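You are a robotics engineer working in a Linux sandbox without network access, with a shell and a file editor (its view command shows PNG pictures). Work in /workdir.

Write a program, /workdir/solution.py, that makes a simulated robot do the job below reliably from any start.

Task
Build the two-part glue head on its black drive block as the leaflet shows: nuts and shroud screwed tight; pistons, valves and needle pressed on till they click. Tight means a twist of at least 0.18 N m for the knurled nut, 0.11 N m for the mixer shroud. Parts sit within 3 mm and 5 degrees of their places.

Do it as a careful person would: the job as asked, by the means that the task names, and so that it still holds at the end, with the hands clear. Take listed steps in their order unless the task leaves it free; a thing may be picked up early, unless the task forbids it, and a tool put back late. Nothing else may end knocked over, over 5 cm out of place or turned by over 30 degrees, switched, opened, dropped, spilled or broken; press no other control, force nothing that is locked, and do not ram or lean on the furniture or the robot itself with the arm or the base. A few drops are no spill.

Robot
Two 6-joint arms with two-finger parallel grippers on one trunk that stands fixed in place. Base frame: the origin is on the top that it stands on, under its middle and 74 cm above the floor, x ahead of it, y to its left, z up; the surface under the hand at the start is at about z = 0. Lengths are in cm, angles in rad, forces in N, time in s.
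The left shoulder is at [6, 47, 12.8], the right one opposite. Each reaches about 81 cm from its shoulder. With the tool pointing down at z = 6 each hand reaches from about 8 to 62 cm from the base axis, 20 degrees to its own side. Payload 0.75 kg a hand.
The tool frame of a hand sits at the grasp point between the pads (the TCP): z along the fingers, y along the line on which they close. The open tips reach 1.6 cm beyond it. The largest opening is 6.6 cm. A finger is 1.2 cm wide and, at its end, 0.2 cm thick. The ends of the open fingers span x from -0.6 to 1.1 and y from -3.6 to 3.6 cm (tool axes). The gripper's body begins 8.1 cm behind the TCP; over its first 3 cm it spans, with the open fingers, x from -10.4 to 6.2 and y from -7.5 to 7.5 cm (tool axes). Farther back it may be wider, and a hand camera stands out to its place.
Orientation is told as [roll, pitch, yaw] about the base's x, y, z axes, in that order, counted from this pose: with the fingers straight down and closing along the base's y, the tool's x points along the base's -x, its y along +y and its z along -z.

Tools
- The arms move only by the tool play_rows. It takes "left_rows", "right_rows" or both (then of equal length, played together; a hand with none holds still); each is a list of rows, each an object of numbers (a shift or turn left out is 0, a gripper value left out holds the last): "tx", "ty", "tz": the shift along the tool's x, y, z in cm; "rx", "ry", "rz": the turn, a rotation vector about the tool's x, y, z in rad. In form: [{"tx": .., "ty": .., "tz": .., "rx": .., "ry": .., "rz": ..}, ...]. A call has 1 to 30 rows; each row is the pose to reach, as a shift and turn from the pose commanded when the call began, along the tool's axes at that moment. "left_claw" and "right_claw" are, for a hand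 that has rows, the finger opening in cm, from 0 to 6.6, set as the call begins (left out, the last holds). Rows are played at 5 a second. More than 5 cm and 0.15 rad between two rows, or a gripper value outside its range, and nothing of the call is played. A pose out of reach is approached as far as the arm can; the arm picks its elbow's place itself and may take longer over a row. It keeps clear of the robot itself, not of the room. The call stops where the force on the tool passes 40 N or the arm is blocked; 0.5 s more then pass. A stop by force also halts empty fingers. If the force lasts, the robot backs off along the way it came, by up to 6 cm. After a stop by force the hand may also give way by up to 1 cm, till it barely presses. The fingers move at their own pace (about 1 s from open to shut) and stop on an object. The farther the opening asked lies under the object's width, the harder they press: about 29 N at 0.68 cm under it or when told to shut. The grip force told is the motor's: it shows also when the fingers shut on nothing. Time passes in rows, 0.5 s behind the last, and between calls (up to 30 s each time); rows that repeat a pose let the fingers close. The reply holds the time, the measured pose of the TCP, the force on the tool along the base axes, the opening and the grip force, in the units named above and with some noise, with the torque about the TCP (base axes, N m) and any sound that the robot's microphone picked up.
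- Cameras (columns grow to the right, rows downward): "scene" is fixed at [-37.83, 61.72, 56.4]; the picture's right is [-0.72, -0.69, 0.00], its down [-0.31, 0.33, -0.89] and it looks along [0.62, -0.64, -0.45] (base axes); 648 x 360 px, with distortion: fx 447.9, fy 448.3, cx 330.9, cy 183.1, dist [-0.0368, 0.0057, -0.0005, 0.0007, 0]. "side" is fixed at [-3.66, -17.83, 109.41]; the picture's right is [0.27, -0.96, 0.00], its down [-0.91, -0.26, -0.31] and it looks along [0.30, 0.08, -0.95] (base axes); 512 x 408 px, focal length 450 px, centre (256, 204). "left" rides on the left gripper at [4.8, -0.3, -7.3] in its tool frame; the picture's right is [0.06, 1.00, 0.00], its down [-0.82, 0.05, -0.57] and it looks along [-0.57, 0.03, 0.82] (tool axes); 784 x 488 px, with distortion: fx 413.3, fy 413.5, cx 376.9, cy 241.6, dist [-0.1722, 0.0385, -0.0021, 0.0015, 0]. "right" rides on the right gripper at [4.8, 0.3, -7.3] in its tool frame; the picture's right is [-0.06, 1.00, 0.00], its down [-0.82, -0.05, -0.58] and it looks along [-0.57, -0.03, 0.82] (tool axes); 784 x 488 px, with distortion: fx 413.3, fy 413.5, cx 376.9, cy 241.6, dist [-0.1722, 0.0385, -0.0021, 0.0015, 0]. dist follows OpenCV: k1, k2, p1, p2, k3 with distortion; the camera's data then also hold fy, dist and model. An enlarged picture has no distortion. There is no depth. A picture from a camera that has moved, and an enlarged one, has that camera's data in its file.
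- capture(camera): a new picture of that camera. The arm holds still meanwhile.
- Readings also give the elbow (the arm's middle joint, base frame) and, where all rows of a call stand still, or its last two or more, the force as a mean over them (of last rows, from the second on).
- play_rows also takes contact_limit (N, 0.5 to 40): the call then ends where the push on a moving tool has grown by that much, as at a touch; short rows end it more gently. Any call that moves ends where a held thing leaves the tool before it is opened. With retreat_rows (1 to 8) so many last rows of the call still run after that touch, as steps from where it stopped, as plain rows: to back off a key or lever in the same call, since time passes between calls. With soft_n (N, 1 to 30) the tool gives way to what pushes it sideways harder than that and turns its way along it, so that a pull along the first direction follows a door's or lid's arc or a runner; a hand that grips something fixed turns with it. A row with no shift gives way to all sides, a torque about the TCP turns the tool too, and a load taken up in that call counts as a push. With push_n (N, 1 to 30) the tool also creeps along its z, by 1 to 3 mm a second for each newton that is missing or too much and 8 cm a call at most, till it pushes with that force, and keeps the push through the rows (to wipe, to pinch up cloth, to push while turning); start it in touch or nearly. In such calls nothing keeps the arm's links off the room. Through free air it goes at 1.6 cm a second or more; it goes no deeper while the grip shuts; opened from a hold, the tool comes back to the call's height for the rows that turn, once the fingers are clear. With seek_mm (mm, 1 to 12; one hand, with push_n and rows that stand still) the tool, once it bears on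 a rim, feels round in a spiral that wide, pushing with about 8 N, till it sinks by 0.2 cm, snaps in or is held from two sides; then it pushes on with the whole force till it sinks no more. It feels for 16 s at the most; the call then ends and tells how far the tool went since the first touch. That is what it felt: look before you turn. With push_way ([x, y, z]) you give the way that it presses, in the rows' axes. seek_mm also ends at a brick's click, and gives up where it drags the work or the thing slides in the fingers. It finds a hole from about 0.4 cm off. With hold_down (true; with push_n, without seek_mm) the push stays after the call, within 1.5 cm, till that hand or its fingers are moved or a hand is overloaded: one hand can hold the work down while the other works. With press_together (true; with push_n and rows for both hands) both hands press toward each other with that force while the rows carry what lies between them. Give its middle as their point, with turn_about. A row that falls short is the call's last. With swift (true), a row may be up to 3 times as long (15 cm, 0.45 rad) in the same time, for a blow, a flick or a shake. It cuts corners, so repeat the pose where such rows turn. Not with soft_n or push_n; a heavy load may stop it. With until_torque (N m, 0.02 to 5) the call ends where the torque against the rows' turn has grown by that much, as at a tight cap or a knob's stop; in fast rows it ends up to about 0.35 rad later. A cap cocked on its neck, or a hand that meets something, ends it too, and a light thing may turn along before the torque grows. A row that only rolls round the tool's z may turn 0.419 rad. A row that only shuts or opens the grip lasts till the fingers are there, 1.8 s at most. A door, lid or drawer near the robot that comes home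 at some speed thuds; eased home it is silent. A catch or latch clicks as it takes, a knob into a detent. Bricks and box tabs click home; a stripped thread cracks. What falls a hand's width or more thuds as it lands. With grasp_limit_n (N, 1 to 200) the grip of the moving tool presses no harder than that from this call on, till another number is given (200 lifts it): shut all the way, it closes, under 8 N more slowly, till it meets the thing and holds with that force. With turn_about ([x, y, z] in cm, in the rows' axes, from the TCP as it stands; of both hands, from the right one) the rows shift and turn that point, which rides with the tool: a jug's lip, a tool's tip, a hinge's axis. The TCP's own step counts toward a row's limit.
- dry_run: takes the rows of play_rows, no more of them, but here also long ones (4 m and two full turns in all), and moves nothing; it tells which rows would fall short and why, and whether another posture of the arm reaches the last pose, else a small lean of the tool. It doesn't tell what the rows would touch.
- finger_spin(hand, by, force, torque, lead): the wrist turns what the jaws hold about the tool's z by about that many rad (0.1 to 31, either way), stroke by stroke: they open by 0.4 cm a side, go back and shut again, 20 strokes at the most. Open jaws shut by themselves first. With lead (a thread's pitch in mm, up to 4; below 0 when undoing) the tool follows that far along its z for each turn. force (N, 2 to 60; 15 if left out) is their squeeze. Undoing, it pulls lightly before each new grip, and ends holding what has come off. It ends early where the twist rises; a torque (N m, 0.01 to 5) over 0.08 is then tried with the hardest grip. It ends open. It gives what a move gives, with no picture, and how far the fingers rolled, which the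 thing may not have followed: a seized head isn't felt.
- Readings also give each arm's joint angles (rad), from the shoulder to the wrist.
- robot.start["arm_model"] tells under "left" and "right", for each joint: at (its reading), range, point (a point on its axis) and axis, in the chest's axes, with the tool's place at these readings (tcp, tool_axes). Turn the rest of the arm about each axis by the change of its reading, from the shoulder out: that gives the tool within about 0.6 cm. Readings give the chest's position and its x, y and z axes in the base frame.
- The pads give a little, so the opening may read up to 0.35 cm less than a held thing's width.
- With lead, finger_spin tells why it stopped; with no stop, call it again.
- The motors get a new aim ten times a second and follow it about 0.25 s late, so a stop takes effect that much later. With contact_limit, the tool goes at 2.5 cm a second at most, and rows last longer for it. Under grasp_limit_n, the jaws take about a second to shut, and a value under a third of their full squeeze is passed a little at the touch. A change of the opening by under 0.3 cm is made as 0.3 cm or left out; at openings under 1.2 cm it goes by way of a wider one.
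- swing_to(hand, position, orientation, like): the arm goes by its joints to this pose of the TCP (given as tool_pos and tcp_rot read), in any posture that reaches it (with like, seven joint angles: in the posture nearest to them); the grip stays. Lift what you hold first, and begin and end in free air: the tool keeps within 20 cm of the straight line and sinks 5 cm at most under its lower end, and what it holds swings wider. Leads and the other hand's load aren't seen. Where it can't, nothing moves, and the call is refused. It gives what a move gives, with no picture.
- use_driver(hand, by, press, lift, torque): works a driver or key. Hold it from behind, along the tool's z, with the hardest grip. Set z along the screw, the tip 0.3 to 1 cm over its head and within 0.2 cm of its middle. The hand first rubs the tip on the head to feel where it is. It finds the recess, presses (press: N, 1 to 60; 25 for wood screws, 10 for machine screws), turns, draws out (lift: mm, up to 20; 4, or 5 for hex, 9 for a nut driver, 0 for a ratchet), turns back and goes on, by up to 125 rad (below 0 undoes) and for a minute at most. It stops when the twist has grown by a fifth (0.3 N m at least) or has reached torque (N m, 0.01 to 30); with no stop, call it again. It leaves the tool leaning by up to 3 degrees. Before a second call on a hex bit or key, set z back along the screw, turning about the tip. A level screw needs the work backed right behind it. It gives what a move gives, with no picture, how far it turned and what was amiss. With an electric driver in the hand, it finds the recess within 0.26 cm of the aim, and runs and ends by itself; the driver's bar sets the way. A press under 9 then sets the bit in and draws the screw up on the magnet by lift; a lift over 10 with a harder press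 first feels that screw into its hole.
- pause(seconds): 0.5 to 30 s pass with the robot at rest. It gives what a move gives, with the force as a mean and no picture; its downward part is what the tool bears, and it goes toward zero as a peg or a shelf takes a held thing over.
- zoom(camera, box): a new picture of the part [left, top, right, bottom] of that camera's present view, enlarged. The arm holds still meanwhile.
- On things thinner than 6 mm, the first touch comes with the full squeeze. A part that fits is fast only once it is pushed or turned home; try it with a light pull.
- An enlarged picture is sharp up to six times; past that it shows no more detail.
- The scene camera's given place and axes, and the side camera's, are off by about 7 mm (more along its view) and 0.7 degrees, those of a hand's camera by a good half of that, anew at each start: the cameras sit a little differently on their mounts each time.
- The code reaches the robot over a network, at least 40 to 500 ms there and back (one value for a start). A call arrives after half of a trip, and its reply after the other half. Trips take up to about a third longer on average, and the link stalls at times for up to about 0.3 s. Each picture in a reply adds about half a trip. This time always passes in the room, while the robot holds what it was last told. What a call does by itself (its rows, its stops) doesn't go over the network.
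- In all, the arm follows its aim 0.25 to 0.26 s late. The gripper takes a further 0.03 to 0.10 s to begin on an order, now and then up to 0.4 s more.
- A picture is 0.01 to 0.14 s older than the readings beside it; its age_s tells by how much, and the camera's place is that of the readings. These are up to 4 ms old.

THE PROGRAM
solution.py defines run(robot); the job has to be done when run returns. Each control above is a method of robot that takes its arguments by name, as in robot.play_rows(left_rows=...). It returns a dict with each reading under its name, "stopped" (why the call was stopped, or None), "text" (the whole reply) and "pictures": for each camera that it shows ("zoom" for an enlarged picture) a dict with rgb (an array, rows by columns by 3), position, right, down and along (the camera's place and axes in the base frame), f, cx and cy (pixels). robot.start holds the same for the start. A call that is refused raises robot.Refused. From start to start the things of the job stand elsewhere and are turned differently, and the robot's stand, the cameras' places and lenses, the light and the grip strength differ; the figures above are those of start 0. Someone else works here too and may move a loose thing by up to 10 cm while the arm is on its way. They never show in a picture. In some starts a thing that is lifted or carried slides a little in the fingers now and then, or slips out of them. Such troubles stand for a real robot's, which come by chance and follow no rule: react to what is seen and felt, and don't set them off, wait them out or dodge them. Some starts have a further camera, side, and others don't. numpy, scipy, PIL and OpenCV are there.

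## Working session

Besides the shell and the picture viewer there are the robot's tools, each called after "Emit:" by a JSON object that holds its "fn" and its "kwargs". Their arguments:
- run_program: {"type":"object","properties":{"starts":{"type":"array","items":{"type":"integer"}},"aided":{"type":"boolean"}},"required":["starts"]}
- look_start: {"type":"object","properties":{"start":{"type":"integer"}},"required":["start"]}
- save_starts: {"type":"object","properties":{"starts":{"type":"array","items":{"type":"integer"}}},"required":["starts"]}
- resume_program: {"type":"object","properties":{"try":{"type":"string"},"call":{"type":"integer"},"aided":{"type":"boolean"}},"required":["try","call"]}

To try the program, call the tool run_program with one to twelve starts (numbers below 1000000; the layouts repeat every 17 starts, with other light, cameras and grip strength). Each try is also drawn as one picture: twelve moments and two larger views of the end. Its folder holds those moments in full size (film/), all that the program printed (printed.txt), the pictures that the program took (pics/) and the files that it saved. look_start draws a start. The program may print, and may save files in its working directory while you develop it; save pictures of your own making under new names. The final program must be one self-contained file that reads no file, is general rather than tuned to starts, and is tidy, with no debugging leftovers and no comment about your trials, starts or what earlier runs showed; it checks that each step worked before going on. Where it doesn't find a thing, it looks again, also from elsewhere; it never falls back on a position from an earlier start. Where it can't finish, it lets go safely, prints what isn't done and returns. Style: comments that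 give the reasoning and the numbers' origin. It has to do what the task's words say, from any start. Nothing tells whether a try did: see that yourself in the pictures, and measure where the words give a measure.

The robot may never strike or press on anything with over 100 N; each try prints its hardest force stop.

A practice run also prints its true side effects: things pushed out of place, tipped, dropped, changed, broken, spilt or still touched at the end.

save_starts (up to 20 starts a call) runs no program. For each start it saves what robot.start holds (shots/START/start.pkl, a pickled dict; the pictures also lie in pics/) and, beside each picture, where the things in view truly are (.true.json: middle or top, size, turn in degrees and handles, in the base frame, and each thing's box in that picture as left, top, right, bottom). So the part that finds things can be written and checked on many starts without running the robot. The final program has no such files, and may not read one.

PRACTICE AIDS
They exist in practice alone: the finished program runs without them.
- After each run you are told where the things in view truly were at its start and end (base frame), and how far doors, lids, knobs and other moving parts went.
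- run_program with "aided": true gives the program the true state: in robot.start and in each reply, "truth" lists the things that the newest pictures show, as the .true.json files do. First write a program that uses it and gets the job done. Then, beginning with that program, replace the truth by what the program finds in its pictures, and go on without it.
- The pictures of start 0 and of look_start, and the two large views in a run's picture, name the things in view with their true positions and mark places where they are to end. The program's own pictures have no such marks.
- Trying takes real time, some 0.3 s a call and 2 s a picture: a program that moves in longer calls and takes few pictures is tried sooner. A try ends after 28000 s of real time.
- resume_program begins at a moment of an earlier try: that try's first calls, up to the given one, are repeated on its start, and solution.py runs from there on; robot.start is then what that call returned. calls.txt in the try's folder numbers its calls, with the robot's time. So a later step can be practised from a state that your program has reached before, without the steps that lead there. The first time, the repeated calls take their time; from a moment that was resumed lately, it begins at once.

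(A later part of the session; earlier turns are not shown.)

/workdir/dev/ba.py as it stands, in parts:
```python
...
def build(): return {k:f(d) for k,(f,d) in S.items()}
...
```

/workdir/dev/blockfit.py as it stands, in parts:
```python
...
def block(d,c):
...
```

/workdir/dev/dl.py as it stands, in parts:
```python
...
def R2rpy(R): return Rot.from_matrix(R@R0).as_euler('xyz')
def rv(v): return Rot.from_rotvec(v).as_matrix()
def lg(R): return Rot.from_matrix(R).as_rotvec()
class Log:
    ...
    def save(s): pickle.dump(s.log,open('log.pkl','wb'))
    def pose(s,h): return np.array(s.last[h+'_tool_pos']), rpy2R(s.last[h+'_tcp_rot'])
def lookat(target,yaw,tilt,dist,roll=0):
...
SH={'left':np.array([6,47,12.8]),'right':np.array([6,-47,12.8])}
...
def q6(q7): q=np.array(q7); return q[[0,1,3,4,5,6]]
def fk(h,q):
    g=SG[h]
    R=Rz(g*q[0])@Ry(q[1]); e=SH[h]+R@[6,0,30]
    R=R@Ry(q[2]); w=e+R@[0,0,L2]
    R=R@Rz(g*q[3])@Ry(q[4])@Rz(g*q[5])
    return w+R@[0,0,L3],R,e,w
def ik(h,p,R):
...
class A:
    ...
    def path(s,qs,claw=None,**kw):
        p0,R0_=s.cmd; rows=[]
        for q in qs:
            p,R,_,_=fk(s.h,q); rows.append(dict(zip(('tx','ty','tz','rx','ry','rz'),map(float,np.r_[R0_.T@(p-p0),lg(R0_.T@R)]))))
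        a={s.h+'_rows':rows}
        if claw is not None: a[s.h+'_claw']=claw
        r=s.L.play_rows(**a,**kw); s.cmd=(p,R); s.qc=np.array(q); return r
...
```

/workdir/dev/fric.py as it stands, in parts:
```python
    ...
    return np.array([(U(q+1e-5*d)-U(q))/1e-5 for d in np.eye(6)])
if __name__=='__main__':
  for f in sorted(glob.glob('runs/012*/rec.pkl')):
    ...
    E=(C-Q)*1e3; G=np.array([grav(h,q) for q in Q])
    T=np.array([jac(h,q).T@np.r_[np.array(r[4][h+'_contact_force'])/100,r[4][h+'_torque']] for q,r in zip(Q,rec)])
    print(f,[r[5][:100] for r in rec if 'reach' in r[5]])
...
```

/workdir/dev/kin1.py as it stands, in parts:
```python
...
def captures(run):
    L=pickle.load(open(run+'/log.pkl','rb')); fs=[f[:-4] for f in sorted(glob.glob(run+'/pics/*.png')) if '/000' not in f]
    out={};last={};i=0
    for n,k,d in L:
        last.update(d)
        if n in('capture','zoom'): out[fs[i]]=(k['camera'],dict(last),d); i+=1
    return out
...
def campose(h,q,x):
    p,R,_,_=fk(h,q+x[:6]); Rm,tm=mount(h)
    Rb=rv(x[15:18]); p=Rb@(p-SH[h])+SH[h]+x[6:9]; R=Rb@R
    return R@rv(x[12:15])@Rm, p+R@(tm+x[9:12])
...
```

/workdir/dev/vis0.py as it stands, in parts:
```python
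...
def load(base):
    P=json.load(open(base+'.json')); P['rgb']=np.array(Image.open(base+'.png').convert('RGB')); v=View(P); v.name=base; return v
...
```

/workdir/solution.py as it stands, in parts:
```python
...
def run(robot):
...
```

Emit:
{"fn": "run_program", "kwargs": {"starts": [4], "aided": true}}

```text
start 4: the program ran to its end; ended at 40 s after 28 calls; force stops 0; side effects: none; picture: runs/013_start4/film.png
truly, at the start (base frame, cm): resin barrel middle [14.7, 23.2, 2.5], turned -98.0 degrees; hardener barrel middle [35.7, -9.9, 2.5], turned -3.0 degrees; manifold middle [36.4, 20.8, 3.0], turned 93.0 degrees; mixer tube middle [13.2, -3.6, 3.4], turned -24.0 degrees; large piston middle [15.8, -10.7, 0.9], turned -21.0 degrees; small piston middle [36.9, 4.9, 0.9], turned -120.0 degrees; knurled nut middle [23.9, 21.2, 1.1], turned 89.0 degrees; check valve middle [32.2, -4.3, 0.7], turned 101.0 degrees; knurled nut middle [5.3, -13.4, 1.1], turned 160.0 degrees; check valve middle [44.8, -30.6, 0.7], turned 162.0 degrees; mixer shroud middle [27.5, -37.4, 1.4], turned 2.0 degrees; dosing needle middle [39.5, -31.5, 0.6], turned -131.0 degrees; peg board middle [35.0, -24.5, 0.9], turned -90.0 degrees; leaflet middle [53.7, -2.7, 13.3], turned -85.0 degrees
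truly, at the end (base frame, cm): resin barrel middle [14.7, 23.2, 2.5], turned -98.0 degrees; hardener barrel middle [35.7, -9.9, 2.5], turned -3.0 degrees; manifold middle [36.4, 20.8, 3.0], turned 93.0 degrees; mixer tube middle [13.2, -3.6, 3.4], turned -24.0 degrees; large piston middle [15.8, -10.7, 0.9], turned -21.0 degrees; small piston middle [36.9, 4.9, 0.9], turned -120.0 degrees; knurled nut middle [23.9, 21.2, 1.1], turned 89.0 degrees; check valve middle [32.2, -4.3, 0.7], turned 101.0 degrees; knurled nut middle [5.3, -13.4, 1.1], turned 160.0 degrees; check valve middle [44.8, -30.6, 0.7], turned 162.0 degrees; mixer shroud middle [27.5, -37.4, 1.4], turned 2.0 degrees; dosing needle middle [39.5, -31.5, 0.6], turned -131.0 degrees; peg board middle [35.0, -24.5, 0.9], turned -90.0 degrees; leaflet middle [53.7, -2.7, 13.3], turned -85.0 degrees
first [  5.2   1.4 -17.5   3.3   4.6   7.9] mm [0.1 3.7 4.8] mrad [10.3 -3.1 -2.4]
(0.002, 1, 0) [  0.3  -1.6 -15.7   5.1   5.1   3.7] mm [0.5 2.5 5.1] mrad [12.1 -2.2 -2.4]
(0.002, 1, 0) [  0.9  -1.3 -13.3   4.4   1.2   4.8] mm [0.6 2.8 4.3] mrad [12.9 -4.2 -3.3]
(0.002, 1, 0) [  0.6   0.1 -15.1   5.7   3.2   4.7] mm [0.6 3.  4.4] mrad [12.4 -1.4 -3.3]
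(0.002, 1, 0) [  1.2  -4.2 -13.4   4.7   3.1   3.1] mm [0.2 2.4 5.1] mrad [14.5 -3.3 -2.3]
(0.002, 1, 0) [  1.6  -4.  -11.6   4.7  -0.5   4.6] mm [0.2 2.6 4.6] mrad [13.8 -5.6 -2. ]
(0.002, 1, 0) [  0.1  -2.6 -12.3   5.2   0.4   2. ] mm [0.6 2.7 4.3] mrad [13.3 -2.8 -2. ]
(0.01, 1, 0) [ 6.8 -4.8 -9.5  3.1 -0.2  9. ] mm [-1.2  2.9  4.1] mrad [10.8 -5.9 -2.2]
(0.01, 1, 0) [  4.   -2.5 -11.    6.7  -2.    5.6] mm [-0.5  3.5  4. ] mrad [14.5 -2.7 -0.7]
(0.01, 1, 0) [  4.   -4.  -14.7   2.8   4.3   6. ] mm [-0.2  2.7  5.5] mrad [10.8 -5.3 -1.3]
(0.01, 1, 0) [ -0.7  -6.7 -11.9   5.6   2.4   0. ] mm [0.2 1.8 5.4] mrad [15.6 -3.4 -0.5]
(0.01, 1, 0) [  4.3  -2.7 -15.3   3.4   3.9   5.2] mm [-0.4  3.   5.3] mrad [11.8 -4.  -0.8]
(0.01, 1, 0) [  4.8  -0.9 -18.    7.6   4.5   4.3] mm [-0.9  4.1  5.5] mrad [14.5 -1.   0.3]
(0.03, 6, 0) [  2.1  -5.4 -12.7   5.2   0.8   2.3] mm [0.1 2.7 5.4] mrad [16.4 -6.6 -1. ]
(0.03, 6, 0) [  2.4  -3.  -14.7   2.2   3.1   3.3] mm [0.5 2.6 5.3] mrad [10.8 -6.6 -1.5]
(0.03, 6, 0) [ -2.3  -5.3 -12.8   8.1   1.4  -1.9] mm [0.4 2.3 5.3] mrad [18.  -3.7 -0.7]
(0.03, 6, 0) [  0.   -8.6 -12.8   6.5   1.9  -2.2] mm [-0.2  2.2  6.3] mrad [18.2 -3.9  3.1]
(0.03, 6, 0) [  2.9  -5.4 -13.    8.    1.1   4.1] mm [-1.   3.   5.3] mrad [18.1 -2.1 -1.5]
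(0.03, 6, 0) [  0.3  -4.8 -14.1   7.4   4.9  -2.9] mm [-0.5  2.2  5.6] mrad [15.8  0.4  3.6]
(0.03, 1, 3) [ -5.3  -6.1 -10.2   2.9  -2.3  -3.3] mm [2.2 1.1 4.8] mrad [15.8 -7.4 -1. ]
(0.03, 1, 3) [ -4.8  -2.4 -12.9   7.1  -0.2  -2.1] mm [1.6 2.2 4.5] mrad [16.1 -3.1 -2.8]
(0.03, 1, 3) [-3.2 -7.7 -4.2  4.  -3.3 -2. ] mm [0.7 0.7 3.5] mrad [14.5 -4.8 -1.5]
(0.03, 1, 3) [-5.1 -9.1 -7.9  1.4  1.9 -5.3] mm [ 1.3 -0.1  5. ] mrad [12.8 -5.9  1.6]
(0.03, 1, 3) [-0.7 -9.8 -6.  -0.5 -0.6 -3. ] mm [0.6 0.3 4.5] mrad [12.4 -7.7  2.6]
(0.03, 1, 3) [ -0.  -13.   -1.7   4.7  -2.3   0.9] mm [-0.9  0.2  4.4] mrad [15.7 -4.5 -0.7]
```

```bash
cd /workdir
mkdir -p exp; cat > dev/build.py <<'E'
import sys,glob
s='\n\n'.join(open(f).read().rstrip('\n')+'\n' for f in sorted(glob.glob('/workdir/src/*.py')))
for f in sys.argv[1:]: s+='\n\n'+open(f).read()
open('/workdir/solution.py','w').write(s); compile(s,'solution.py','exec'); print(len(s.splitlines()),'lines')
E
cat > src/00_head.py <<'E'
"""Builds the two-part glue head on its drive block.

Lengths are in cm, angles in rad, forces in N.  A pose is a 4x4 matrix.
"""
import cv2
import numpy as np
from scipy.optimize import least_squares
from scipy.spatial.transform import Rotation

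X, Y, Z = np.eye(3)


class Trouble(Exception):
    """A step did not work out; the caller decides whether to try again."""
E
cat > src/10_geometry.py <<'E'
# ---------------------------------------------------------------- geometry

def unit(v):
    v = np.asarray(v, float)
    return v / (np.linalg.norm(v, axis=-1, keepdims=True) + 1e-12)


def turn(vector):
    """Rotation matrix of a rotation vector."""
    return Rotation.from_rotvec(np.asarray(vector, float)).as_matrix()


def turn_of(matrix):
    """Rotation vector of a rotation matrix or a pose."""
    return Rotation.from_matrix(matrix[..., :3, :3]).as_rotvec()


def about(axis, angle):
    """Rotation(s) about the coordinate axis 0, 1 or 2."""
    c, s = np.cos(angle), np.sin(angle)
    i, j = (axis + 1) % 3, (axis + 2) % 3
    R = np.zeros(np.shape(angle) + (3, 3))
    R[..., axis, axis] = 1
    R[..., i, i], R[..., j, j], R[..., j, i], R[..., i, j] = c, c, s, -s
    return R


def pose(position=(0, 0, 0), rotation=np.eye(3)):
    position = np.asarray(position, float)
    T = np.zeros(np.broadcast_shapes(position.shape[:-1], rotation.shape[:-2]) + (4, 4))
    T[..., :3, :3], T[..., :3, 3], T[..., 3, 3] = rotation, position, 1
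    return T


def inverse(T):
    R = np.swapaxes(T[..., :3, :3], -1, -2)
    return pose(-(R @ T[..., :3, 3:])[..., 0], R)


def carry(T, points):
    """Points of the frame T, told in T's parent frame."""
    return np.asarray(points, float) @ np.swapaxes(T[..., :3, :3], -1, -2) + (
        T[..., None, :3, 3] if T.ndim > 2 else T[:3, 3])


def shifted(T, by):
    return pose(by) @ T


def aligning(a, b):
    """The smallest rotation that takes the direction a to the direction b."""
    axis = np.cross(unit(a), unit(b))
    angle = np.arctan2(np.linalg.norm(axis), unit(a) @ unit(b))
    return turn(unit(axis if np.linalg.norm(axis) > 1e-9 else np.cross(a, [.6, .8, .1])) * angle)


def angle_between(a, b):
    return np.arccos(np.clip((unit(a) * unit(b)).sum(-1), -1, 1))


# ---------------------------------------------------------------- kinematics
# Sizes and axes are those of robot.start["arm_model"].  The left arm mirrors the right one.

TOOL_DOWN = np.diag([-1., 1, -1])
UPPER_ARM, FOREARM, HAND = np.array([6., 0, 30]), 30., 19.98
# The waist may only turn from -1.14 to 1.34 before the arm meets its own stand.  The wrist is kept
# bent one way, off the straight posture where rows would leave its two roll joints undecided.
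JOINT_LOW = np.array([-1.05, -1.2, .45, -2.4, .2, -2.95])
JOINT_HIGH = np.array([1.315, 1.15, 2.95, 2.4, 2.12, 2.95])


class Chain:
    """Closed-form kinematics of one arm, for one posture or an array of them."""

    def __init__(self, side):
        self.mirror = -1 if side == 'left' else 1
        self.shoulder = np.array([6, -47 * self.mirror, 12.8])

    def links(self, q):
        """Elbow, wrist and tool pose."""
        q = np.moveaxis(np.asarray(q, float), -1, 0)
        R = about(2, self.mirror * q[0]) @ about(1, q[1])
        elbow = self.shoulder + R @ UPPER_ARM
        R = R @ about(1, q[2])
        wrist = elbow + R[..., 2] * FOREARM
        R = R @ about(2, self.mirror * q[3]) @ about(1, q[4]) @ about(2, self.mirror * q[5])
        return elbow, wrist, pose(wrist + R[..., 2] * HAND, R)

    def tool(self, q):
        return self.links(q)[2]

    def solve(self, T):
        """Joint angles for a tool pose; NaN where it is beyond the stretched arm."""
        upper, bend = np.linalg.norm(UPPER_ARM), np.arctan2(UPPER_ARM[0], UPPER_ARM[2])
        x, y, z = np.moveaxis(T[..., :3, 3] - T[..., :3, 2] * HAND - self.shoulder, -1, 0)
        waist, out = np.arctan2(y, x), np.hypot(x, y)
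        span = np.hypot(out, z)
        with np.errstate(invalid='ignore'):
            lift = np.arctan2(out, z) - bend - np.arccos(
                (upper ** 2 + span ** 2 - FOREARM ** 2) / (2 * upper * span))
            elbow = np.pi + bend - np.arccos(
                (upper ** 2 + FOREARM ** 2 - span ** 2) / (2 * upper * FOREARM))
        M = np.swapaxes(about(2, waist) @ about(1, lift + elbow), -1, -2) @ T[..., :3, :3]
        return np.stack([self.mirror * waist, lift, elbow,
                         self.mirror * np.arctan2(M[..., 1, 2], M[..., 0, 2]),
                         np.arccos(np.clip(M[..., 2, 2], -1, 1)),
                         self.mirror * np.arctan2(M[..., 2, 1], -M[..., 2, 0])], -1)

    def jacobian(self, q):
        """Shift of the TCP and turn of the tool, in base axes, for each joint."""
        T, moved = self.tool(q), self.tool(q + 1e-5 * np.eye(6))
        return np.c_[moved[:, :3, 3] - T[:3, 3], turn_of(moved @ inverse(T))].T / 1e-5


def joint_room(q):
    """How far a posture is from the nearest joint limit; negative outside or out of reach."""
    return np.nan_to_num(np.minimum(q - JOINT_LOW, JOINT_HIGH - q).min(-1), nan=-1.)
E
cat > src/20_arm.py <<'E'
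# ---------------------------------------------------------------- one arm

OPEN = 6.6
# Half width of each joint's friction band: the aim must lead by so much before the joint moves.
STICTION = np.array([2., 9, 7.5, 3.7, 3.7, 2.6]) / 1000
ROW_KEYS = ('tx', 'ty', 'tz', 'rx', 'ry', 'rz')


class Arm:
    """Moves one arm to true tool poses, in spite of its sag, friction and joint offsets."""

    def __init__(self, robot, side):
        self.robot, self.side, self.chain = robot, side, Chain(side)
        self.offsets = np.zeros(6)   # true joint angle minus the motor's reading
        self.slack = np.zeros(6)     # where the aim stands within the friction band
        self.sag = np.zeros(6)       # lead of the aim that only carries weight
        self.claw = OPEN
        self.read(robot.start)
        self.aim = self.q.copy()     # motor angles of the commanded pose

    def read(self, reply):
        def value(name):
            return np.array(reply[f'{self.side}_{name}'], float)
        q = np.delete(value('joint angles'), 2)   # the third reading is no joint of this arm
        told = pose(value('tool_pos'), Rotation.from_euler('xyz', value('tcp_rot')).as_matrix() @ TOOL_DOWN)
        # The angles come in steps of 1.5 mrad, the position to 0.1 mm: use both.
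        T, weight = self.chain.tool(q), np.repeat([100., 1000.], 3)
        miss = np.r_[told[:3, 3] - T[:3, 3], turn_of(told @ inverse(T))]
        self.q = q + np.linalg.lstsq(np.r_[self.chain.jacobian(q) * weight[:, None], np.eye(6) * 1600],
                                     np.r_[miss * weight, np.zeros(6)], rcond=None)[0]
        self.opening, self.force, self.torque = float(value('opening')), value('contact_force'), value('torque')
        self.reply = reply

    def tool(self, q=None):
        """The true tool pose, now or at the motor angles q."""
        return self.chain.tool((self.q if q is None else q) + self.offsets)

    def solve(self, T):
        return self.chain.solve(T) - self.offsets

    def play(self, aims, claw=None, **options):
        """Plays motor aims as rows, 30 to a call.  Tells whether all of them were played."""
        aims = np.atleast_2d(aims)
        for first in range(0, len(aims), 30):
            part = aims[first:first + 30]
            steps = inverse(self.chain.tool(self.aim)) @ self.chain.tool(part)
            rows = [dict(zip(ROW_KEYS, map(float, row))) for row in np.c_[steps[:, :3, 3], turn_of(steps)]]
            arguments = {f'{self.side}_rows': rows, **options}
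            if claw is not None and first == 0:
                self.claw = arguments[f'{self.side}_claw'] = float(np.clip(claw, 0, OPEN))
            before, change = self.q, part[-1] - self.aim
            self.read(self.robot.play_rows(**arguments))
            if self.reply.get('stopped') or 'out of reach' in self.reply['text']:
                self.rebase()
                return False
            self.aim = part[-1].copy()
            self.slack = np.clip(self.slack + change - (self.q - before), -STICTION, STICTION)
        return True

    def rebase(self):
        """After a stop the robot commands the pose at which it has come to rest."""
        self.aim, self.slack = self.q + self.sag, np.zeros(6)

    def rows_along(self, postures, pace):
        """Cuts a joint path into rows of at most `pace` cm and the turn that goes with it."""
        rows = [self.q]
        for goal in postures:
            fine = np.linspace(rows[-1], goal, 9)
            T = self.chain.tool(fine)
            step = inverse(T[:-1]) @ T[1:]
            # Rows may be 5 cm and 0.15 rad long; 0.11 leaves room for the lead against friction.
            count = 8 * max(np.linalg.norm(step[:, :3, 3], axis=1).max() / pace,
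                            np.linalg.norm(turn_of(step), axis=1).max() / .11,
                            np.abs(fine[1] - fine[0]).max() / .15)
            rows += list(np.linspace(rows[-1], goal, int(count) + 2)[1:])
        return np.array(rows)

    def with_lead(self, rows):
        """Aims that make the joints follow the rows (the first of which is where they stand)."""
        aims, slack = [], self.slack
        for step, row in zip(np.diff(rows, axis=0), rows[1:]):
            # The lead is taken up gradually for very small steps, which could else overshoot.
            slack = np.clip(slack + step * (1 + STICTION / .0012), -STICTION, STICTION)
            aims.append(row + self.sag + slack)
        return np.array(aims), slack

    def follow(self, postures, pace=3.5, claw=None, **options):
        """Moves through free air along a joint path.  Tells whether it got to the end."""
        aims, slack = self.with_lead(self.rows_along(postures, pace))
        if not self.play(self.bridged(aims), claw, **options):
            return False
        self.slack = slack
        self.sag = self.aim - self.q - slack
        return True

    def bridged(self, aims):
        """Puts rows before the first aim if that lies far from the present one, as after a push."""
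        step = inverse(self.chain.tool(self.aim)) @ self.chain.tool(aims[0])
        count = int(max(np.linalg.norm(step[:3, 3]) / 4.5, np.linalg.norm(turn_of(step)) / .14))
        return np.r_[np.linspace(self.aim, aims[0], count + 2)[1:-1], aims]

    def line(self, goal, step=1.):
        """Postures along the straight line from the present tool pose to the goal."""
        T = self.tool()
        shift, twist = goal[:3, 3] - T[:3, 3], turn_of(goal @ inverse(T))
        share = np.linspace(0, 1, int(max(np.linalg.norm(shift) / step, np.linalg.norm(twist) / .1)) + 2)[1:, None]
        postures = self.solve(pose(T[:3, 3] + share * shift, turn(share * twist) @ T[:3, :3]))
        if np.isnan(postures).any() or np.abs(np.diff(np.r_[[self.q], postures], axis=0)).max() > 1:
            raise Trouble('a straight move leaves the reach of the arm')
        return postures

    def settle(self, goal, within=.05, point=(0, 0, 0)):
        """Corrects the pose until a point of the tool is so near its goal, or four times."""
        q = self.solve(goal)
        for _ in range(4):
            T = self.tool()
            if (np.linalg.norm(carry(T, point) - carry(goal, point)) < within
                    and np.linalg.norm(turn_of(goal @ inverse(T))) < .008 + within / 20):
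                break
            if not self.follow([q]):
                raise Trouble('the hand met something')

    def slide(self, goal, pace=1.5, within=None, claw=None, **options):
        """Moves the tool straight to the goal through free air."""
        if not self.follow(self.line(goal, pace * .95), pace, claw, **options):
            raise Trouble('the hand met something')
        if within:
            self.settle(goal, within)

    def grip(self, claw, rows=1, **options):
        self.play([self.aim] * rows, claw, **options)
E
python3 - <<'E'
import json,glob
t=json.load(open(glob.glob('/workdir/shots/1/pics/*side.true.json')[0]))
print(type(t)); 
for o in (t if isinstance(t,list) else t.get('things',t)): print(o)
E
```

```text
<class 'dict'>
{'name': 'resin barrel', 'centre': [24.3, 27.1, 2.5], 'size': [3.6, 3.6, 5.0], 'yaw': 97.0, 'tilt': 0, 'foot_top_z': [0.0, 5.0], 'box': [129, 175, 148, 194]}
{'name': 'hardener barrel', 'centre': [27.6, -9.9, 2.5], 'size': [2.8, 2.8, 5.0], 'yaw': -47.0, 'tilt': 0, 'foot_top_z': [0.0, 5.0], 'box': [270, 158, 281, 175]}
{'name': 'manifold', 'centre': [36.1, 24.6, 3.0], 'size': [15.2, 4.0, 6.0], 'yaw': -119.0, 'tilt': 0, 'foot_top_z': [0.0, 6.0], 'box': [122, 128, 177, 163]}
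{'name': 'mixer tube', 'centre': [16.4, 0.7, 3.4], 'size': [1.7, 1.7, 6.7], 'yaw': 49.0, 'tilt': 0, 'foot_top_z': [0.0, 6.7], 'box': [235, 203, 242, 214]}
{'name': 'large piston', 'centre': [37.3, 3.2, 0.9], 'size': [2.7, 2.7, 1.8], 'yaw': 49.0, 'tilt': 0, 'foot_top_z': [0.0, 1.8], 'box': [222, 133, 232, 145]}
{'name': 'small piston', 'centre': [21.5, -24.3, 0.9], 'size': [1.9, 1.9, 1.8], 'yaw': -148.0, 'tilt': 0, 'foot_top_z': [0.0, 1.8], 'box': [325, 183, 333, 192]}
{'name': 'knurled nut', 'centre': [13.5, 18.4, 1.1], 'size': [2.6, 2.6, 2.1], 'yaw': 78.0, 'tilt': 0, 'foot_top_z': [0.0, 2.1], 'box': [166, 218, 177, 228]}
{'name': 'check valve', 'centre': [37.5, -28.0, 0.7], 'size': [1.5, 1.5, 2.9], 'yaw': -54.0, 'tilt': 88, 'foot_top_z': [-0.1, 1.6], 'box': [331, 129, 342, 138]}
{'name': 'knurled nut', 'centre': [13.3, -29.0, 1.1], 'size': [2.6, 2.6, 2.1], 'yaw': -14.0, 'tilt': 0, 'foot_top_z': [0.0, 2.1], 'box': [345, 210, 356, 220]}
{'name': 'check valve', 'centre': [9.0, 2.0, 0.7], 'size': [1.5, 1.5, 2.9], 'yaw': 77.0, 'tilt': 88, 'foot_top_z': [-0.1, 1.6], 'box': [229, 234, 240, 241]}
{'name': 'mixer shroud', 'centre': [21.8, -13.3, 1.4], 'size': [2.8, 2.8, 5.6], 'yaw': 55.0, 'tilt': 95, 'foot_top_z': [-0.9, 3.6], 'box': [280, 177, 299, 198]}
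{'name': 'dosing needle', 'centre': [39.3, 9.0, 0.6], 'size': [1.2, 1.2, 2.7], 'yaw': -179.0, 'tilt': 90, 'foot_top_z': [0.0, 1.2]}
{'name': 'push fitting', 'centre': [57.1, -45.4, 1.8], 'size': [3.2, 1.6, 2.7], 'yaw': -92.0, 'tilt': 0, 'foot_top_z': [0.4, 3.1], 'box': [382, 65, 395, 74]}
{'name': 'push fitting', 'centre': [57.1, -40.3, 1.8], 'size': [3.2, 1.6, 2.7], 'yaw': -89.0, 'tilt': 0, 'foot_top_z': [0.4, 3.1], 'box': [365, 66, 378, 75]}
{'name': 'leaflet', 'centre': [54.3, 7.5, 13.3], 'size': [42.0, 19.3, 26.5], 'yaw': -94.0, 'tilt': 0, 'foot_top_z': [0.0, 26.5], 'box': [113, 5, 289, 119]}
{'name': 'push fitting', 'centre': [57.1, -35.3, 1.8], 'size': [3.2, 1.6, 2.7], 'yaw': -94.0, 'tilt': 0, 'foot_top_z': [0.4, 3.1], 'box': [348, 66, 361, 75]}
```

```bash
cd /workdir; cat > /tmp/k.py <<'E'
import sys; sys.path.insert(0,'/workdir/dev')
from kin1 import *
C=captures('runs/005_start1'); poses=[p for p in pickle.load(open('dev/poses005.pkl','rb')) if p[3]>.7]
for h in('left','right'):
    sig=[.1]*6+[.05]*3+[.4]*3+[.007]*3+[1e-5]*3; B=np.array([24.5,7,0])
    D=[(q6(C[f][1][h+'_joint angles']),R.T,B-R.T@t) for f,R,t,_ in poses if C[f][0]==h]
    def res(x):
        r=[]
        for q,R,t in D:
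            Rp,tp=campose(h,q,x); r+=[(tp-t+np.cross(lg(Rp@R.T),B+[0,0,4]-t))/.05,lg(Rp@R.T)/.003]
        return np.r_[np.concatenate(r),x/sig]
    s=least_squares(res,np.zeros(18)); r=s.fun[:-18].reshape(-1,6)
    print(h,list(s.x[:6].round(4)),s.x[6:9],s.x[9:12],np.degrees(s.x[12:15]),'rms',r[:,:3].std(0)*.05,np.degrees(r[:,3:].std(0)*.003))
E
python3 /tmp/k.py | sed 's/np.float64//g'
```

```text
left [(0.0265), (-0.0087), (0.0104), (-0.0388), (-0.0507), (-0.0236)] [-0.08  0.08 -0.01] [-0.04 -0.06  0.44] [-0.42  0.17  0.01] rms [0.05 0.04 0.06] [0.19 0.15 0.13]
right [(0.0039), (0.0025), (0.0067), (-0.0021), (-0.0178), (0.0143)] [-0.11 -0.03 -0.01] [-0.    0.27 -0.04] [-0.04 -0.36 -0.02] rms [0.05 0.08 0.07] [0.25 0.21 0.17]
```

```bash
cd /workdir; cat > exp/common.py <<'E'
import sys,time; sys.path.insert(0,'/workdir/dev')
from dl import Log
np.set_printoptions(precision=2,suppress=True,linewidth=200)
OFF={'left':[.0265,-.0087,.0104,-.0388,-.0507,-.0236],'right':[.0039,.0025,.0067,-.0021,-.0178,.0143]}
KP=np.array([43,265,227,78,37,10.4])
B=np.array([24.5,7,0])
def down(p,yaw,lean=0): return pose(p,about(2,yaw)@about(1,lean)@TOOL_DOWN)
def extra(r):
    return ' | '.join(l for l in r['text'].split('\n') if not any(l.startswith(k) for k in ('left_','right_','chest','clock','truth')))[:300]
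def truth(L,name,near=None):
    t=[o for o in L.capture(camera='side')['truth'] if o['name']==name]
    if near is not None: t.sort(key=lambda o:np.linalg.norm(np.array(o['centre'])-near))
    return (np.array(t[0]['centre']),t[0]['tilt'],t[0]['yaw']) if t else None
def over(a,T,z=21,claw=None):
    T0=a.tool(); 
    if T0[2,3]<z-.5: a.slide(shifted(T0,Z*(z-T0[2,3])),3)
    q=a.solve(shifted(T,Z*max(0,z-T[2,3]))); assert joint_room(q)>-.02,q
    a.follow([q],claw=claw)
def show(a,t,goal=None):
    T=a.tool(); print(t,'p',T[:3,3] if goal is None else T[:3,3]-goal[:3,3],'F',a.force,'tq',a.torque,'op',a.opening,'g',a.reply[a.side+'_grip_force'],'t',a.reply['clock'],extra(a.reply))
def pick(a,T,w):
    over(a,T,claw=min(6.6,w+2.5)); H=T@pose([0,0,-4]); a.slide(H,3,.1); a.slide(T,1.5,.06); a.grip(0,5); show(a,'gripped',T)
def press(a,F,way=-Z,n=6,hold=2,**kw):
    """aim offset for a force, on top of the present posture"""
    goal=a.q+a.sag+a.chain.jacobian(a.q)[:3].T@(way*F)/100/KP
    return a.play(np.r_[np.linspace(a.aim,goal,n+1)[1:],[goal]*hold],**kw)
def relax(a): a.play(np.linspace(a.aim,a.q+a.sag,4)[1:]); a.slack[:]=0
def arms(robot):
    L=Log(robot); A={h:Arm(L,h) for h in OFF}
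    for h in OFF: A[h].offsets=np.array(OFF[h])
    return L,A['left'],A['right']
def park(a):
    over(a,down([30,-45*a.chain.mirror,30],0))
E
cat > exp/e1.py <<'E'
def run(robot):
    L,l,r=arms(robot)
    try:
        park(l); park(r)
        pick(l,down([37.3,3.2,1.9],-1.9),2.7)
        G=down(B+[0,2.1,4.6+1.9],-1.57); over(l,G); l.slide(shifted(G,Z*2),3,.04); show(l,'hover',G); print(truth(L,'large piston')); L.capture(camera='left')
        l.slide(shifted(G,Z*.7),.4); show(l,'down',G)
        for F in (4,8,12,16,20,25,30): 
            press(l,F,n=3); show(l,F,G)
        print(truth(L,'large piston')); relax(l); show(l,'relax',G); l.grip(5,3); park(l); print(truth(L,'large piston'))
        pick(r,down([21.5,-24.3,1.9],1.3),1.9)
        G=down(B+[0,-2.1,4.6+1.9],1.57); over(r,G); r.slide(shifted(G,Z*2+X*.25),3,.04); show(r,'hover',G); print(truth(L,'small piston')); L.capture(camera='right')
        r.slide(shifted(G,Z*1.1+X*.25),.4); show(r,'down',G)
        r.play([r.aim]*10,push_n=8); show(r,'push8',G)
        r.play([r.aim]*10,push_n=20); show(r,'push20',G)
        r.play([r.aim]*3); show(r,'hold',G)
        r.grip(4,3); show(r,'open',G); r.rebase(); r.slide(shifted(G,Z*6)); show(r,'up',G); print('sag',r.sag*1e3); park(r); print(truth(L,'small piston'))
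    finally: L.save()
E
python3 dev/build.py exp/common.py exp/e1.py
```

```text
321 lines
```

Emit:
{"fn": "run_program", "kwargs": {"starts": [1], "aided": true}}

```text
start 1: the program crashed; ended at 2 s after 2 calls; force stops 0; side effects: none; picture: runs/014_start1/film.png
truly, at the start (base frame, cm): resin barrel middle [24.3, 27.1, 2.5], turned 97.0 degrees; hardener barrel middle [27.6, -9.9, 2.5], turned -47.0 degrees; manifold middle [36.1, 24.6, 3.0], turned -119.0 degrees; mixer tube middle [16.4, 0.7, 3.4], turned 49.0 degrees; large piston middle [37.3, 3.2, 0.9], turned 49.0 degrees; small piston middle [21.5, -24.3, 0.9], turned -148.0 degrees; knurled nut middle [13.5, 18.4, 1.1], turned 78.0 degrees; check valve middle [37.5, -28.0, 0.7], turned -54.0 degrees; knurled nut middle [13.3, -29.0, 1.1], turned -14.0 degrees; check valve middle [9.0, 2.0, 0.7], turned 77.0 degrees; mixer shroud middle [21.8, -13.3, 1.4], turned 55.0 degrees; dosing needle middle [39.3, 9.0, 0.6], turned -179.0 degrees; push fitting middle [57.1, -45.4, 1.8], turned -92.0 degrees; push fitting middle [57.1, -40.3, 1.8], turned -89.0 degrees; leaflet middle [54.3, 7.5, 13.3], turned -94.0 degrees; push fitting middle [57.1, -35.3, 1.8], turned -94.0 degrees
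truly, at the end (base frame, cm): resin barrel middle [24.3, 27.1, 2.5], turned 97.0 degrees; hardener barrel middle [27.6, -9.9, 2.5], turned -47.0 degrees; manifold middle [36.1, 24.6, 3.0], turned -119.0 degrees; mixer tube middle [16.4, 0.7, 3.4], turned 49.0 degrees; large piston middle [37.3, 3.2, 0.9], turned 49.0 degrees; small piston middle [21.5, -24.3, 0.9], turned -148.0 degrees; knurled nut middle [13.5, 18.4, 1.1], turned 78.0 degrees; check valve middle [37.5, -28.0, 0.7], turned -54.0 degrees; knurled nut middle [13.3, -29.0, 1.1], turned -14.0 degrees; check valve middle [9.0, 2.0, 0.7], turned 77.0 degrees; mixer shroud middle [21.8, -13.3, 1.4], turned 55.0 degrees; dosing needle middle [39.3, 9.0, 0.6], turned -179.0 degrees; push fitting middle [57.1, -45.4, 1.8], turned -92.0 degrees; push fitting middle [57.1, -40.3, 1.8], turned -89.0 degrees; push fitting middle [57.1, -35.3, 1.8], turned -94.0 degrees; spare fitting bin middle [59.0, -40.0, 3.5], turned -88.0 degrees
Traceback (most recent call last):
  File "solution.py", line 308, in run
    pick(l,down([37.3,3.2,1.9],-1.9),2.7)
    ~~~~^^^^^^^^^^^^^^^^^^^^^^^^^^^^^^^^^
  File "solution.py", line 290, in pick
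    over(a,T,claw=min(6.6,w+2.5)); H=T@pose([0,0,-4]); a.slide(H,3,.1); a.slide(T,1.5,.06); a.grip(0,5); show(a,'gripped',T)
    ~~~~^^^^^^^^^^^^^^^^^^^^^^^^^
  File "solution.py", line 285, in over
    q=a.solve(shifted(T,Z*max(0,z-T[2,3]))); assert joint_room(q)>-.02,q
                                                    ^^^^^^^^^^^^^^^^^^
AssertionError: [0.92  nan  nan  nan  nan  nan]
```

```bash
cd /workdir; cat runs/014*/printed.txt; cat runs/014*/calls.txt | wc -l
```

```text
Traceback (most recent call last):
  File "solution.py", line 308, in run
    pick(l,down([37.3,3.2,1.9],-1.9),2.7)
    ~~~~^^^^^^^^^^^^^^^^^^^^^^^^^^^^^^^^^
  File "solution.py", line 290, in pick
    over(a,T,claw=min(6.6,w+2.5)); H=T@pose([0,0,-4]); a.slide(H,3,.1); a.slide(T,1.5,.06); a.grip(0,5); show(a,'gripped',T)
    ~~~~^^^^^^^^^^^^^^^^^^^^^^^^^
  File "solution.py", line 285, in over
    q=a.solve(shifted(T,Z*max(0,z-T[2,3]))); assert joint_room(q)>-.02,q
                                                    ^^^^^^^^^^^^^^^^^^
AssertionError: [0.92  nan  nan  nan  nan  nan]
2
```

```bash
cd /workdir; python3 - <<'E'
s=open('exp/common.py').read()
i=s.index('def over'); j=s.index('def show')
s=s[:i]+'''def high(a,T,z):
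    T=shifted(T,Z*max(0,z-T[2,3])); d=unit((T[:3,3]-a.chain.shoulder)*[1,1,0])
    for b in np.arange(0,.9,.05):
        q=a.solve(pose(T[:3,3],turn(np.cross(d,Z)*b)@T[:3,:3]))
        if joint_room(q)>0: return q
    raise Trouble(str(q))
def over(a,T,z=21,claw=None):
    T0=a.tool()
    if T0[2,3]<z-.5: a.follow([high(a,T0,k) for k in np.arange(T0[2,3]+3,z+2.9,3)],3.5)
    a.follow([high(a,T,z)]+[high(a,T,k) for k in np.arange(z-3,T[2,3]+5,-3)],claw=claw)
'''+s[j:]
open('exp/common.py','w').write(s)
E
cat > dev/mock.py <<'E'
"""kinematic stand-in for the robot, to catch plain errors offline"""
import sys,pickle,runpy,numpy as np
sys.path.insert(0,'/workdir/dev')
from dl import *
class Mock:
    class Refused(Exception): pass
    def __init__(s,n):
        s.start=pickle.load(open(f'/workdir/shots/{n}/start.pkl','rb')); s.q={h:q6(s.start[h+'_joint angles']) for h in SH}; s.op={h:6.6 for h in SH}; s.t=0; s.n=0; s.trace=[]
    def rep(s):
        s.n+=1; r=dict(clock=s.t,stopped=None,text='',pictures={},truth=[])
        for h in SH:
            p,R,_,_=fk(h,s.q[h]); r.update({h+'_tool_pos':p,h+'_tcp_rot':R2rpy(R),h+'_joint angles':np.insert(s.q[h],2,0),h+'_opening':s.op[h],h+'_grip_force':0,h+'_contact_force':[0,0,0],h+'_torque':[0,0,0]})
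        return r
    def play_rows(s,**k):
        for h in SH:
            if h+'_rows' not in k: continue
            rows=k[h+'_rows']; assert 1<=len(rows)<=30; p0,R0_,_,_=fk(h,s.q[h]); pp,Rp=p0,R0_
            for r in rows:
                v=np.array([r.get(x,0) for x in ('tx','ty','tz','rx','ry','rz')]); p=p0+R0_@v[:3]; R=R0_@rv(v[3:])
                assert np.linalg.norm(p-pp)<=5 and np.linalg.norm(lg(Rp.T@R))<=(.15 if abs(lg(Rp.T@R)[:2]).max()>1e-6 else .419),(p-pp,lg(Rp.T@R)); pp,Rp=p,R
                c=ik(h,p,R); assert c,(h,p); s.q[h]=min(c,key=lambda q:abs(q-s.q[h]).sum()); assert -1.14<s.q[h][0]<1.345,s.q[h]; s.trace.append((h,s.q[h]))
            s.op[h]=k.get(h+'_claw',s.op[h]); s.t+=len(rows)*.2+.9
        return s.rep()
    def __getattr__(s,n): return lambda **k:s.rep()
if __name__=='__main__':
    import os; os.chdir('/tmp'); m=Mock(int(sys.argv[1])); runpy.run_path('/workdir/solution.py')['run'](m); print('calls',m.n,'t',m.t)
E
python3 dev/build.py exp/common.py exp/e1.py; python3 dev/mock.py 1 | tail -5
```

```text
326 lines
open p [0.21 0.1  2.09] F [0. 0. 0.] tq [0. 0. 0.] op 4.0 g 0 t 90.89999999999996 
up p [-0.11  0.08  5.73] F [0. 0. 0.] tq [0. 0. 0.] op 4.0 g 0 t 92.39999999999996 
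sag [-3.15  0.9  -1.75 -0.45  0.79 -0.08]
None
calls 63 t 98.99999999999997
```

Emit:
{"fn": "run_program", "kwargs": {"starts": [1], "aided": true}}

```text
start 1: the program ran to its end; ended at 90 s after 64 calls; force stops 0; side effects: none; picture: runs/015_start1/film.png
truly, at the start (base frame, cm): resin barrel middle [24.3, 27.1, 2.5], turned 97.0 degrees; hardener barrel middle [27.6, -9.9, 2.5], turned -47.0 degrees; manifold middle [36.1, 24.6, 3.0], turned -119.0 degrees; mixer tube middle [16.4, 0.7, 3.4], turned 49.0 degrees; large piston middle [37.3, 3.2, 0.9], turned 49.0 degrees; small piston middle [21.5, -24.3, 0.9], turned -148.0 degrees; knurled nut middle [13.5, 18.4, 1.1], turned 78.0 degrees; check valve middle [37.5, -28.0, 0.7], turned -54.0 degrees; knurled nut middle [13.3, -29.0, 1.1], turned -14.0 degrees; check valve middle [9.0, 2.0, 0.7], turned 77.0 degrees; mixer shroud middle [21.8, -13.3, 1.4], turned 55.0 degrees; dosing needle middle [39.3, 9.0, 0.6], turned -179.0 degrees; push fitting middle [57.1, -45.4, 1.8], turned -92.0 degrees; push fitting middle [57.1, -40.3, 1.8], turned -89.0 degrees; leaflet middle [54.3, 7.5, 13.3], turned -94.0 degrees; push fitting middle [57.1, -35.3, 1.8], turned -94.0 degrees
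truly, at the end (base frame, cm): resin barrel middle [24.3, 27.1, 2.5], turned 97.0 degrees; hardener barrel middle [27.6, -9.9, 2.5], turned -47.0 degrees; manifold middle [36.1, 24.6, 3.0], turned -119.0 degrees; mixer tube middle [16.4, 0.7, 3.4], turned 49.0 degrees; large piston middle [24.5, 9.1, 5.5], turned 72.0 degrees; small piston middle [25.1, 4.8, 5.9], turned -124.0 degrees; knurled nut middle [13.5, 18.4, 1.1], turned 78.0 degrees; check valve middle [37.5, -28.0, 0.7], turned -54.0 degrees; knurled nut middle [13.3, -29.0, 1.1], turned -14.0 degrees; check valve middle [9.0, 2.0, 0.7], turned 77.0 degrees; mixer shroud middle [21.8, -13.3, 1.4], turned 55.0 degrees; dosing needle middle [39.3, 9.0, 0.6], turned -179.0 degrees; push fitting middle [57.1, -45.4, 1.8], turned -92.0 degrees; push fitting middle [57.1, -40.3, 1.8], turned -89.0 degrees; push fitting middle [57.1, -35.3, 1.8], turned -94.0 degrees; spare fitting bin middle [59.0, -40.0, 3.5], turned -88.0 degrees
64] F [-1.7  5.2  0.8] tq [-0.09 -0.06 -0.01] op 2.59 g 33.0 t 32.6 left joints allow a turn about the tool's z of: [2.618, -3.491]
12 p [0.23 0.04 0.43] F [ 1.5 -1.7 11.9] tq [ 0.15  0.07 -0.01] op 2.59 g 33.1 t 34.3 left joints allow a turn about the tool's z of: [2.618, -3.491]
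16 p [0.23 0.03 0.33] F [-0.7  2.2 14.4] tq [-0.33 -0.11 -0.02] op 2.59 g 32.9 t 36.0 left joints allow a turn about the tool's z of: [2.618, -3.491] | heard: snap
20 p [0.24 0.04 0.33] F [-3.2  5.9 20.6] tq [-0.32 -0.16 -0.03] op 2.59 g 33.3 t 37.6 left joints allow a turn about the tool's z of: [2.618, -3.491]
25 p [0.27 0.06 0.26] F [ 1.8 -1.  24.7] tq [ 0.18 -0.12 -0.1 ] op 2.59 g 33.2 t 39.2 left joints allow a turn about the tool's z of: [2.618, -3.491]
30 p [ 0.27  0.08 -0.14] F [-2.7  4.5 23.1] tq [-0.34 -0.27 -0.05] op 2.57 g 32.7 t 40.9 left joints allow a turn about the tool's z of: [2.618, -3.491]
(array([24.5,  9.1,  5.5]), 0, 72.0)
relax p [ 0.25  0.06 -0.15] F [-2.8  4.7  0. ] tq [-0.17 -0.16 -0.03] op 2.57 g 33.8 t 42.4 left joints allow a turn about the tool's z of: [2.618, -3.491]
(array([24.5,  9.1,  5.5]), 0, 72.0)
gripped p [-0.04  0.01 -0.01] F [ 0.1 -0.2  2.3] tq [ 0.21 -0.13 -0.01] op 1.79 g 33.0 t 61.8 right joints allow a turn about the tool's z of: [3.316, -2.618]
hover p [0.12 0.11 2.17] F [-3.8 -9.  -1.3] tq [-0.16  0.04 -0.04] op 1.79 g 33.3 t 71.5 right joints allow a turn about the tool's z of: [3.316, -2.618]
(array([24.5,  5. ,  7.6]), 0, -132.0)
down p [ 0.29 -0.15  0.96] F [ 3.5 11.9 11.8] tq [-0.32  0.2  -0.02] op 1.79 g 33.4 t 73.2 right joints allow a turn about the tool's z of: [3.316, -2.618]
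push8 p [ 0.3  -0.15  0.96] F [ 3.5 10.7 11.4] tq [-0.31  0.22 -0.01] op 1.79 g 32.9 t 75.9 right joints allow a turn about the tool's z of: [3.316, -2.618]
push20 p [ 0.34 -0.08  0.91] F [-0.2  0.5 23.1] tq [-0.42  0.33  0.  ] op 1.8 g 33.0 t 78.5 right joints allow a turn about the tool's z of: [3.316, -2.618]
hold p [ 0.36 -0.03  0.9 ] F [ 0.2 -0.3 22.8] tq [-0.35  0.32  0.01] op 1.8 g 33.1 t 79.8 right joints allow a turn about the tool's z of: [3.316, -2.618]
open p [ 0.4  -0.04  0.9 ] F [1.8 3.2 1.3] tq [-0.18  0.2   0.  ] op 4.0 g 0.0 t 82.2 right joints allow a turn about the tool's z of: [3.316, -2.618]
up p [ 0.03 -0.15  3.42] F [ -6.1 -18.   -4.1] tq [ 0.22 -0.19 -0.03] op 4.0 g 0.0 t 83.8 right joints allow a turn about the tool's z of: [3.316, -2.618]
sag [  1.12 -45.04 -31.94  10.57  18.2   -1.05]
(array([25.1,  4.8,  5.9]), 40, -124.0)
```

```bash
cd /workdir; head -14 runs/015*/printed.txt; cat runs/015*/calls.txt | wc -l; ls runs/015*/pics | grep png
```

```text
gripped p [ 0.13 -0.19  0.41] F [ 1.7 -2.5  1. ] tq [ 0.23  0.07 -0.02] op 2.59 g 32.6 t 18.5 left joints allow a turn about the tool's z of: [2.094, -3.84]
hover p [-0.03  0.13  1.97] F [  5.  -10.   -1.6] tq [ 0.04 -0.09 -0.04] op 2.59 g 33.2 t 27.4 left joints allow a turn about the tool's z of: [2.618, -3.491]
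(array([24.2,  9.2,  7.2]), 0, 68.0)
down p [ 0.19 -0.03  1.1 ] F [-0.7  2.3  7. ] tq [0.22 0.13 0.03] op 2.59 g 32.7 t 29.4 left joints allow a turn about the tool's z of: [2.618, -3.491]
4 p [0.2  0.02 1.01] F [-2.9  5.5  1.9] tq [-0.11 -0.1   0.04] op 2.59 g 32.7 t 31.0 left joints allow a turn about the tool's z of: [2.618, -3.491]
8 p [0.22 0.05 0.64] F [-1.7  5.2  0.8] tq [-0.09 -0.06 -0.01] op 2.59 g 33.0 t 32.6 left joints allow a turn about the tool's z of: [2.618, -3.491]
12 p [0.23 0.04 0.43] F [ 1.5 -1.7 11.9] tq [ 0.15  0.07 -0.01] op 2.59 g 33.1 t 34.3 left joints allow a turn about the tool's z of: [2.618, -3.491]
16 p [0.23 0.03 0.33] F [-0.7  2.2 14.4] tq [-0.33 -0.11 -0.02] op 2.59 g 32.9 t 36.0 left joints allow a turn about the tool's z of: [2.618, -3.491] | heard: snap
20 p [0.24 0.04 0.33] F [-3.2  5.9 20.6] tq [-0.32 -0.16 -0.03] op 2.59 g 33.3 t 37.6 left joints allow a turn about the tool's z of: [2.618, -3.491]
25 p [0.27 0.06 0.26] F [ 1.8 -1.  24.7] tq [ 0.18 -0.12 -0.1 ] op 2.59 g 33.2 t 39.2 left joints allow a turn about the tool's z of: [2.618, -3.491]
30 p [ 0.27  0.08 -0.14] F [-2.7  4.5 23.1] tq [-0.34 -0.27 -0.05] op 2.57 g 32.7 t 40.9 left joints allow a turn about the tool's z of: [2.618, -3.491]
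(array([24.5,  9.1,  5.5]), 0, 72.0)
relax p [ 0.25  0.06 -0.15] F [-2.8  4.7  0. ] tq [-0.17 -0.16 -0.03] op 2.57 g 33.8 t 42.4 left joints allow a turn about the tool's z of: [2.618, -3.491]
(array([24.5,  9.1,  5.5]), 0, 72.0)
64
000_left.png
000_right.png
000_scene.png
000_side.png
026_side.png
027_left.png
038_side.png
045_side.png
065_side.png
066_right.png
079_side.png
```

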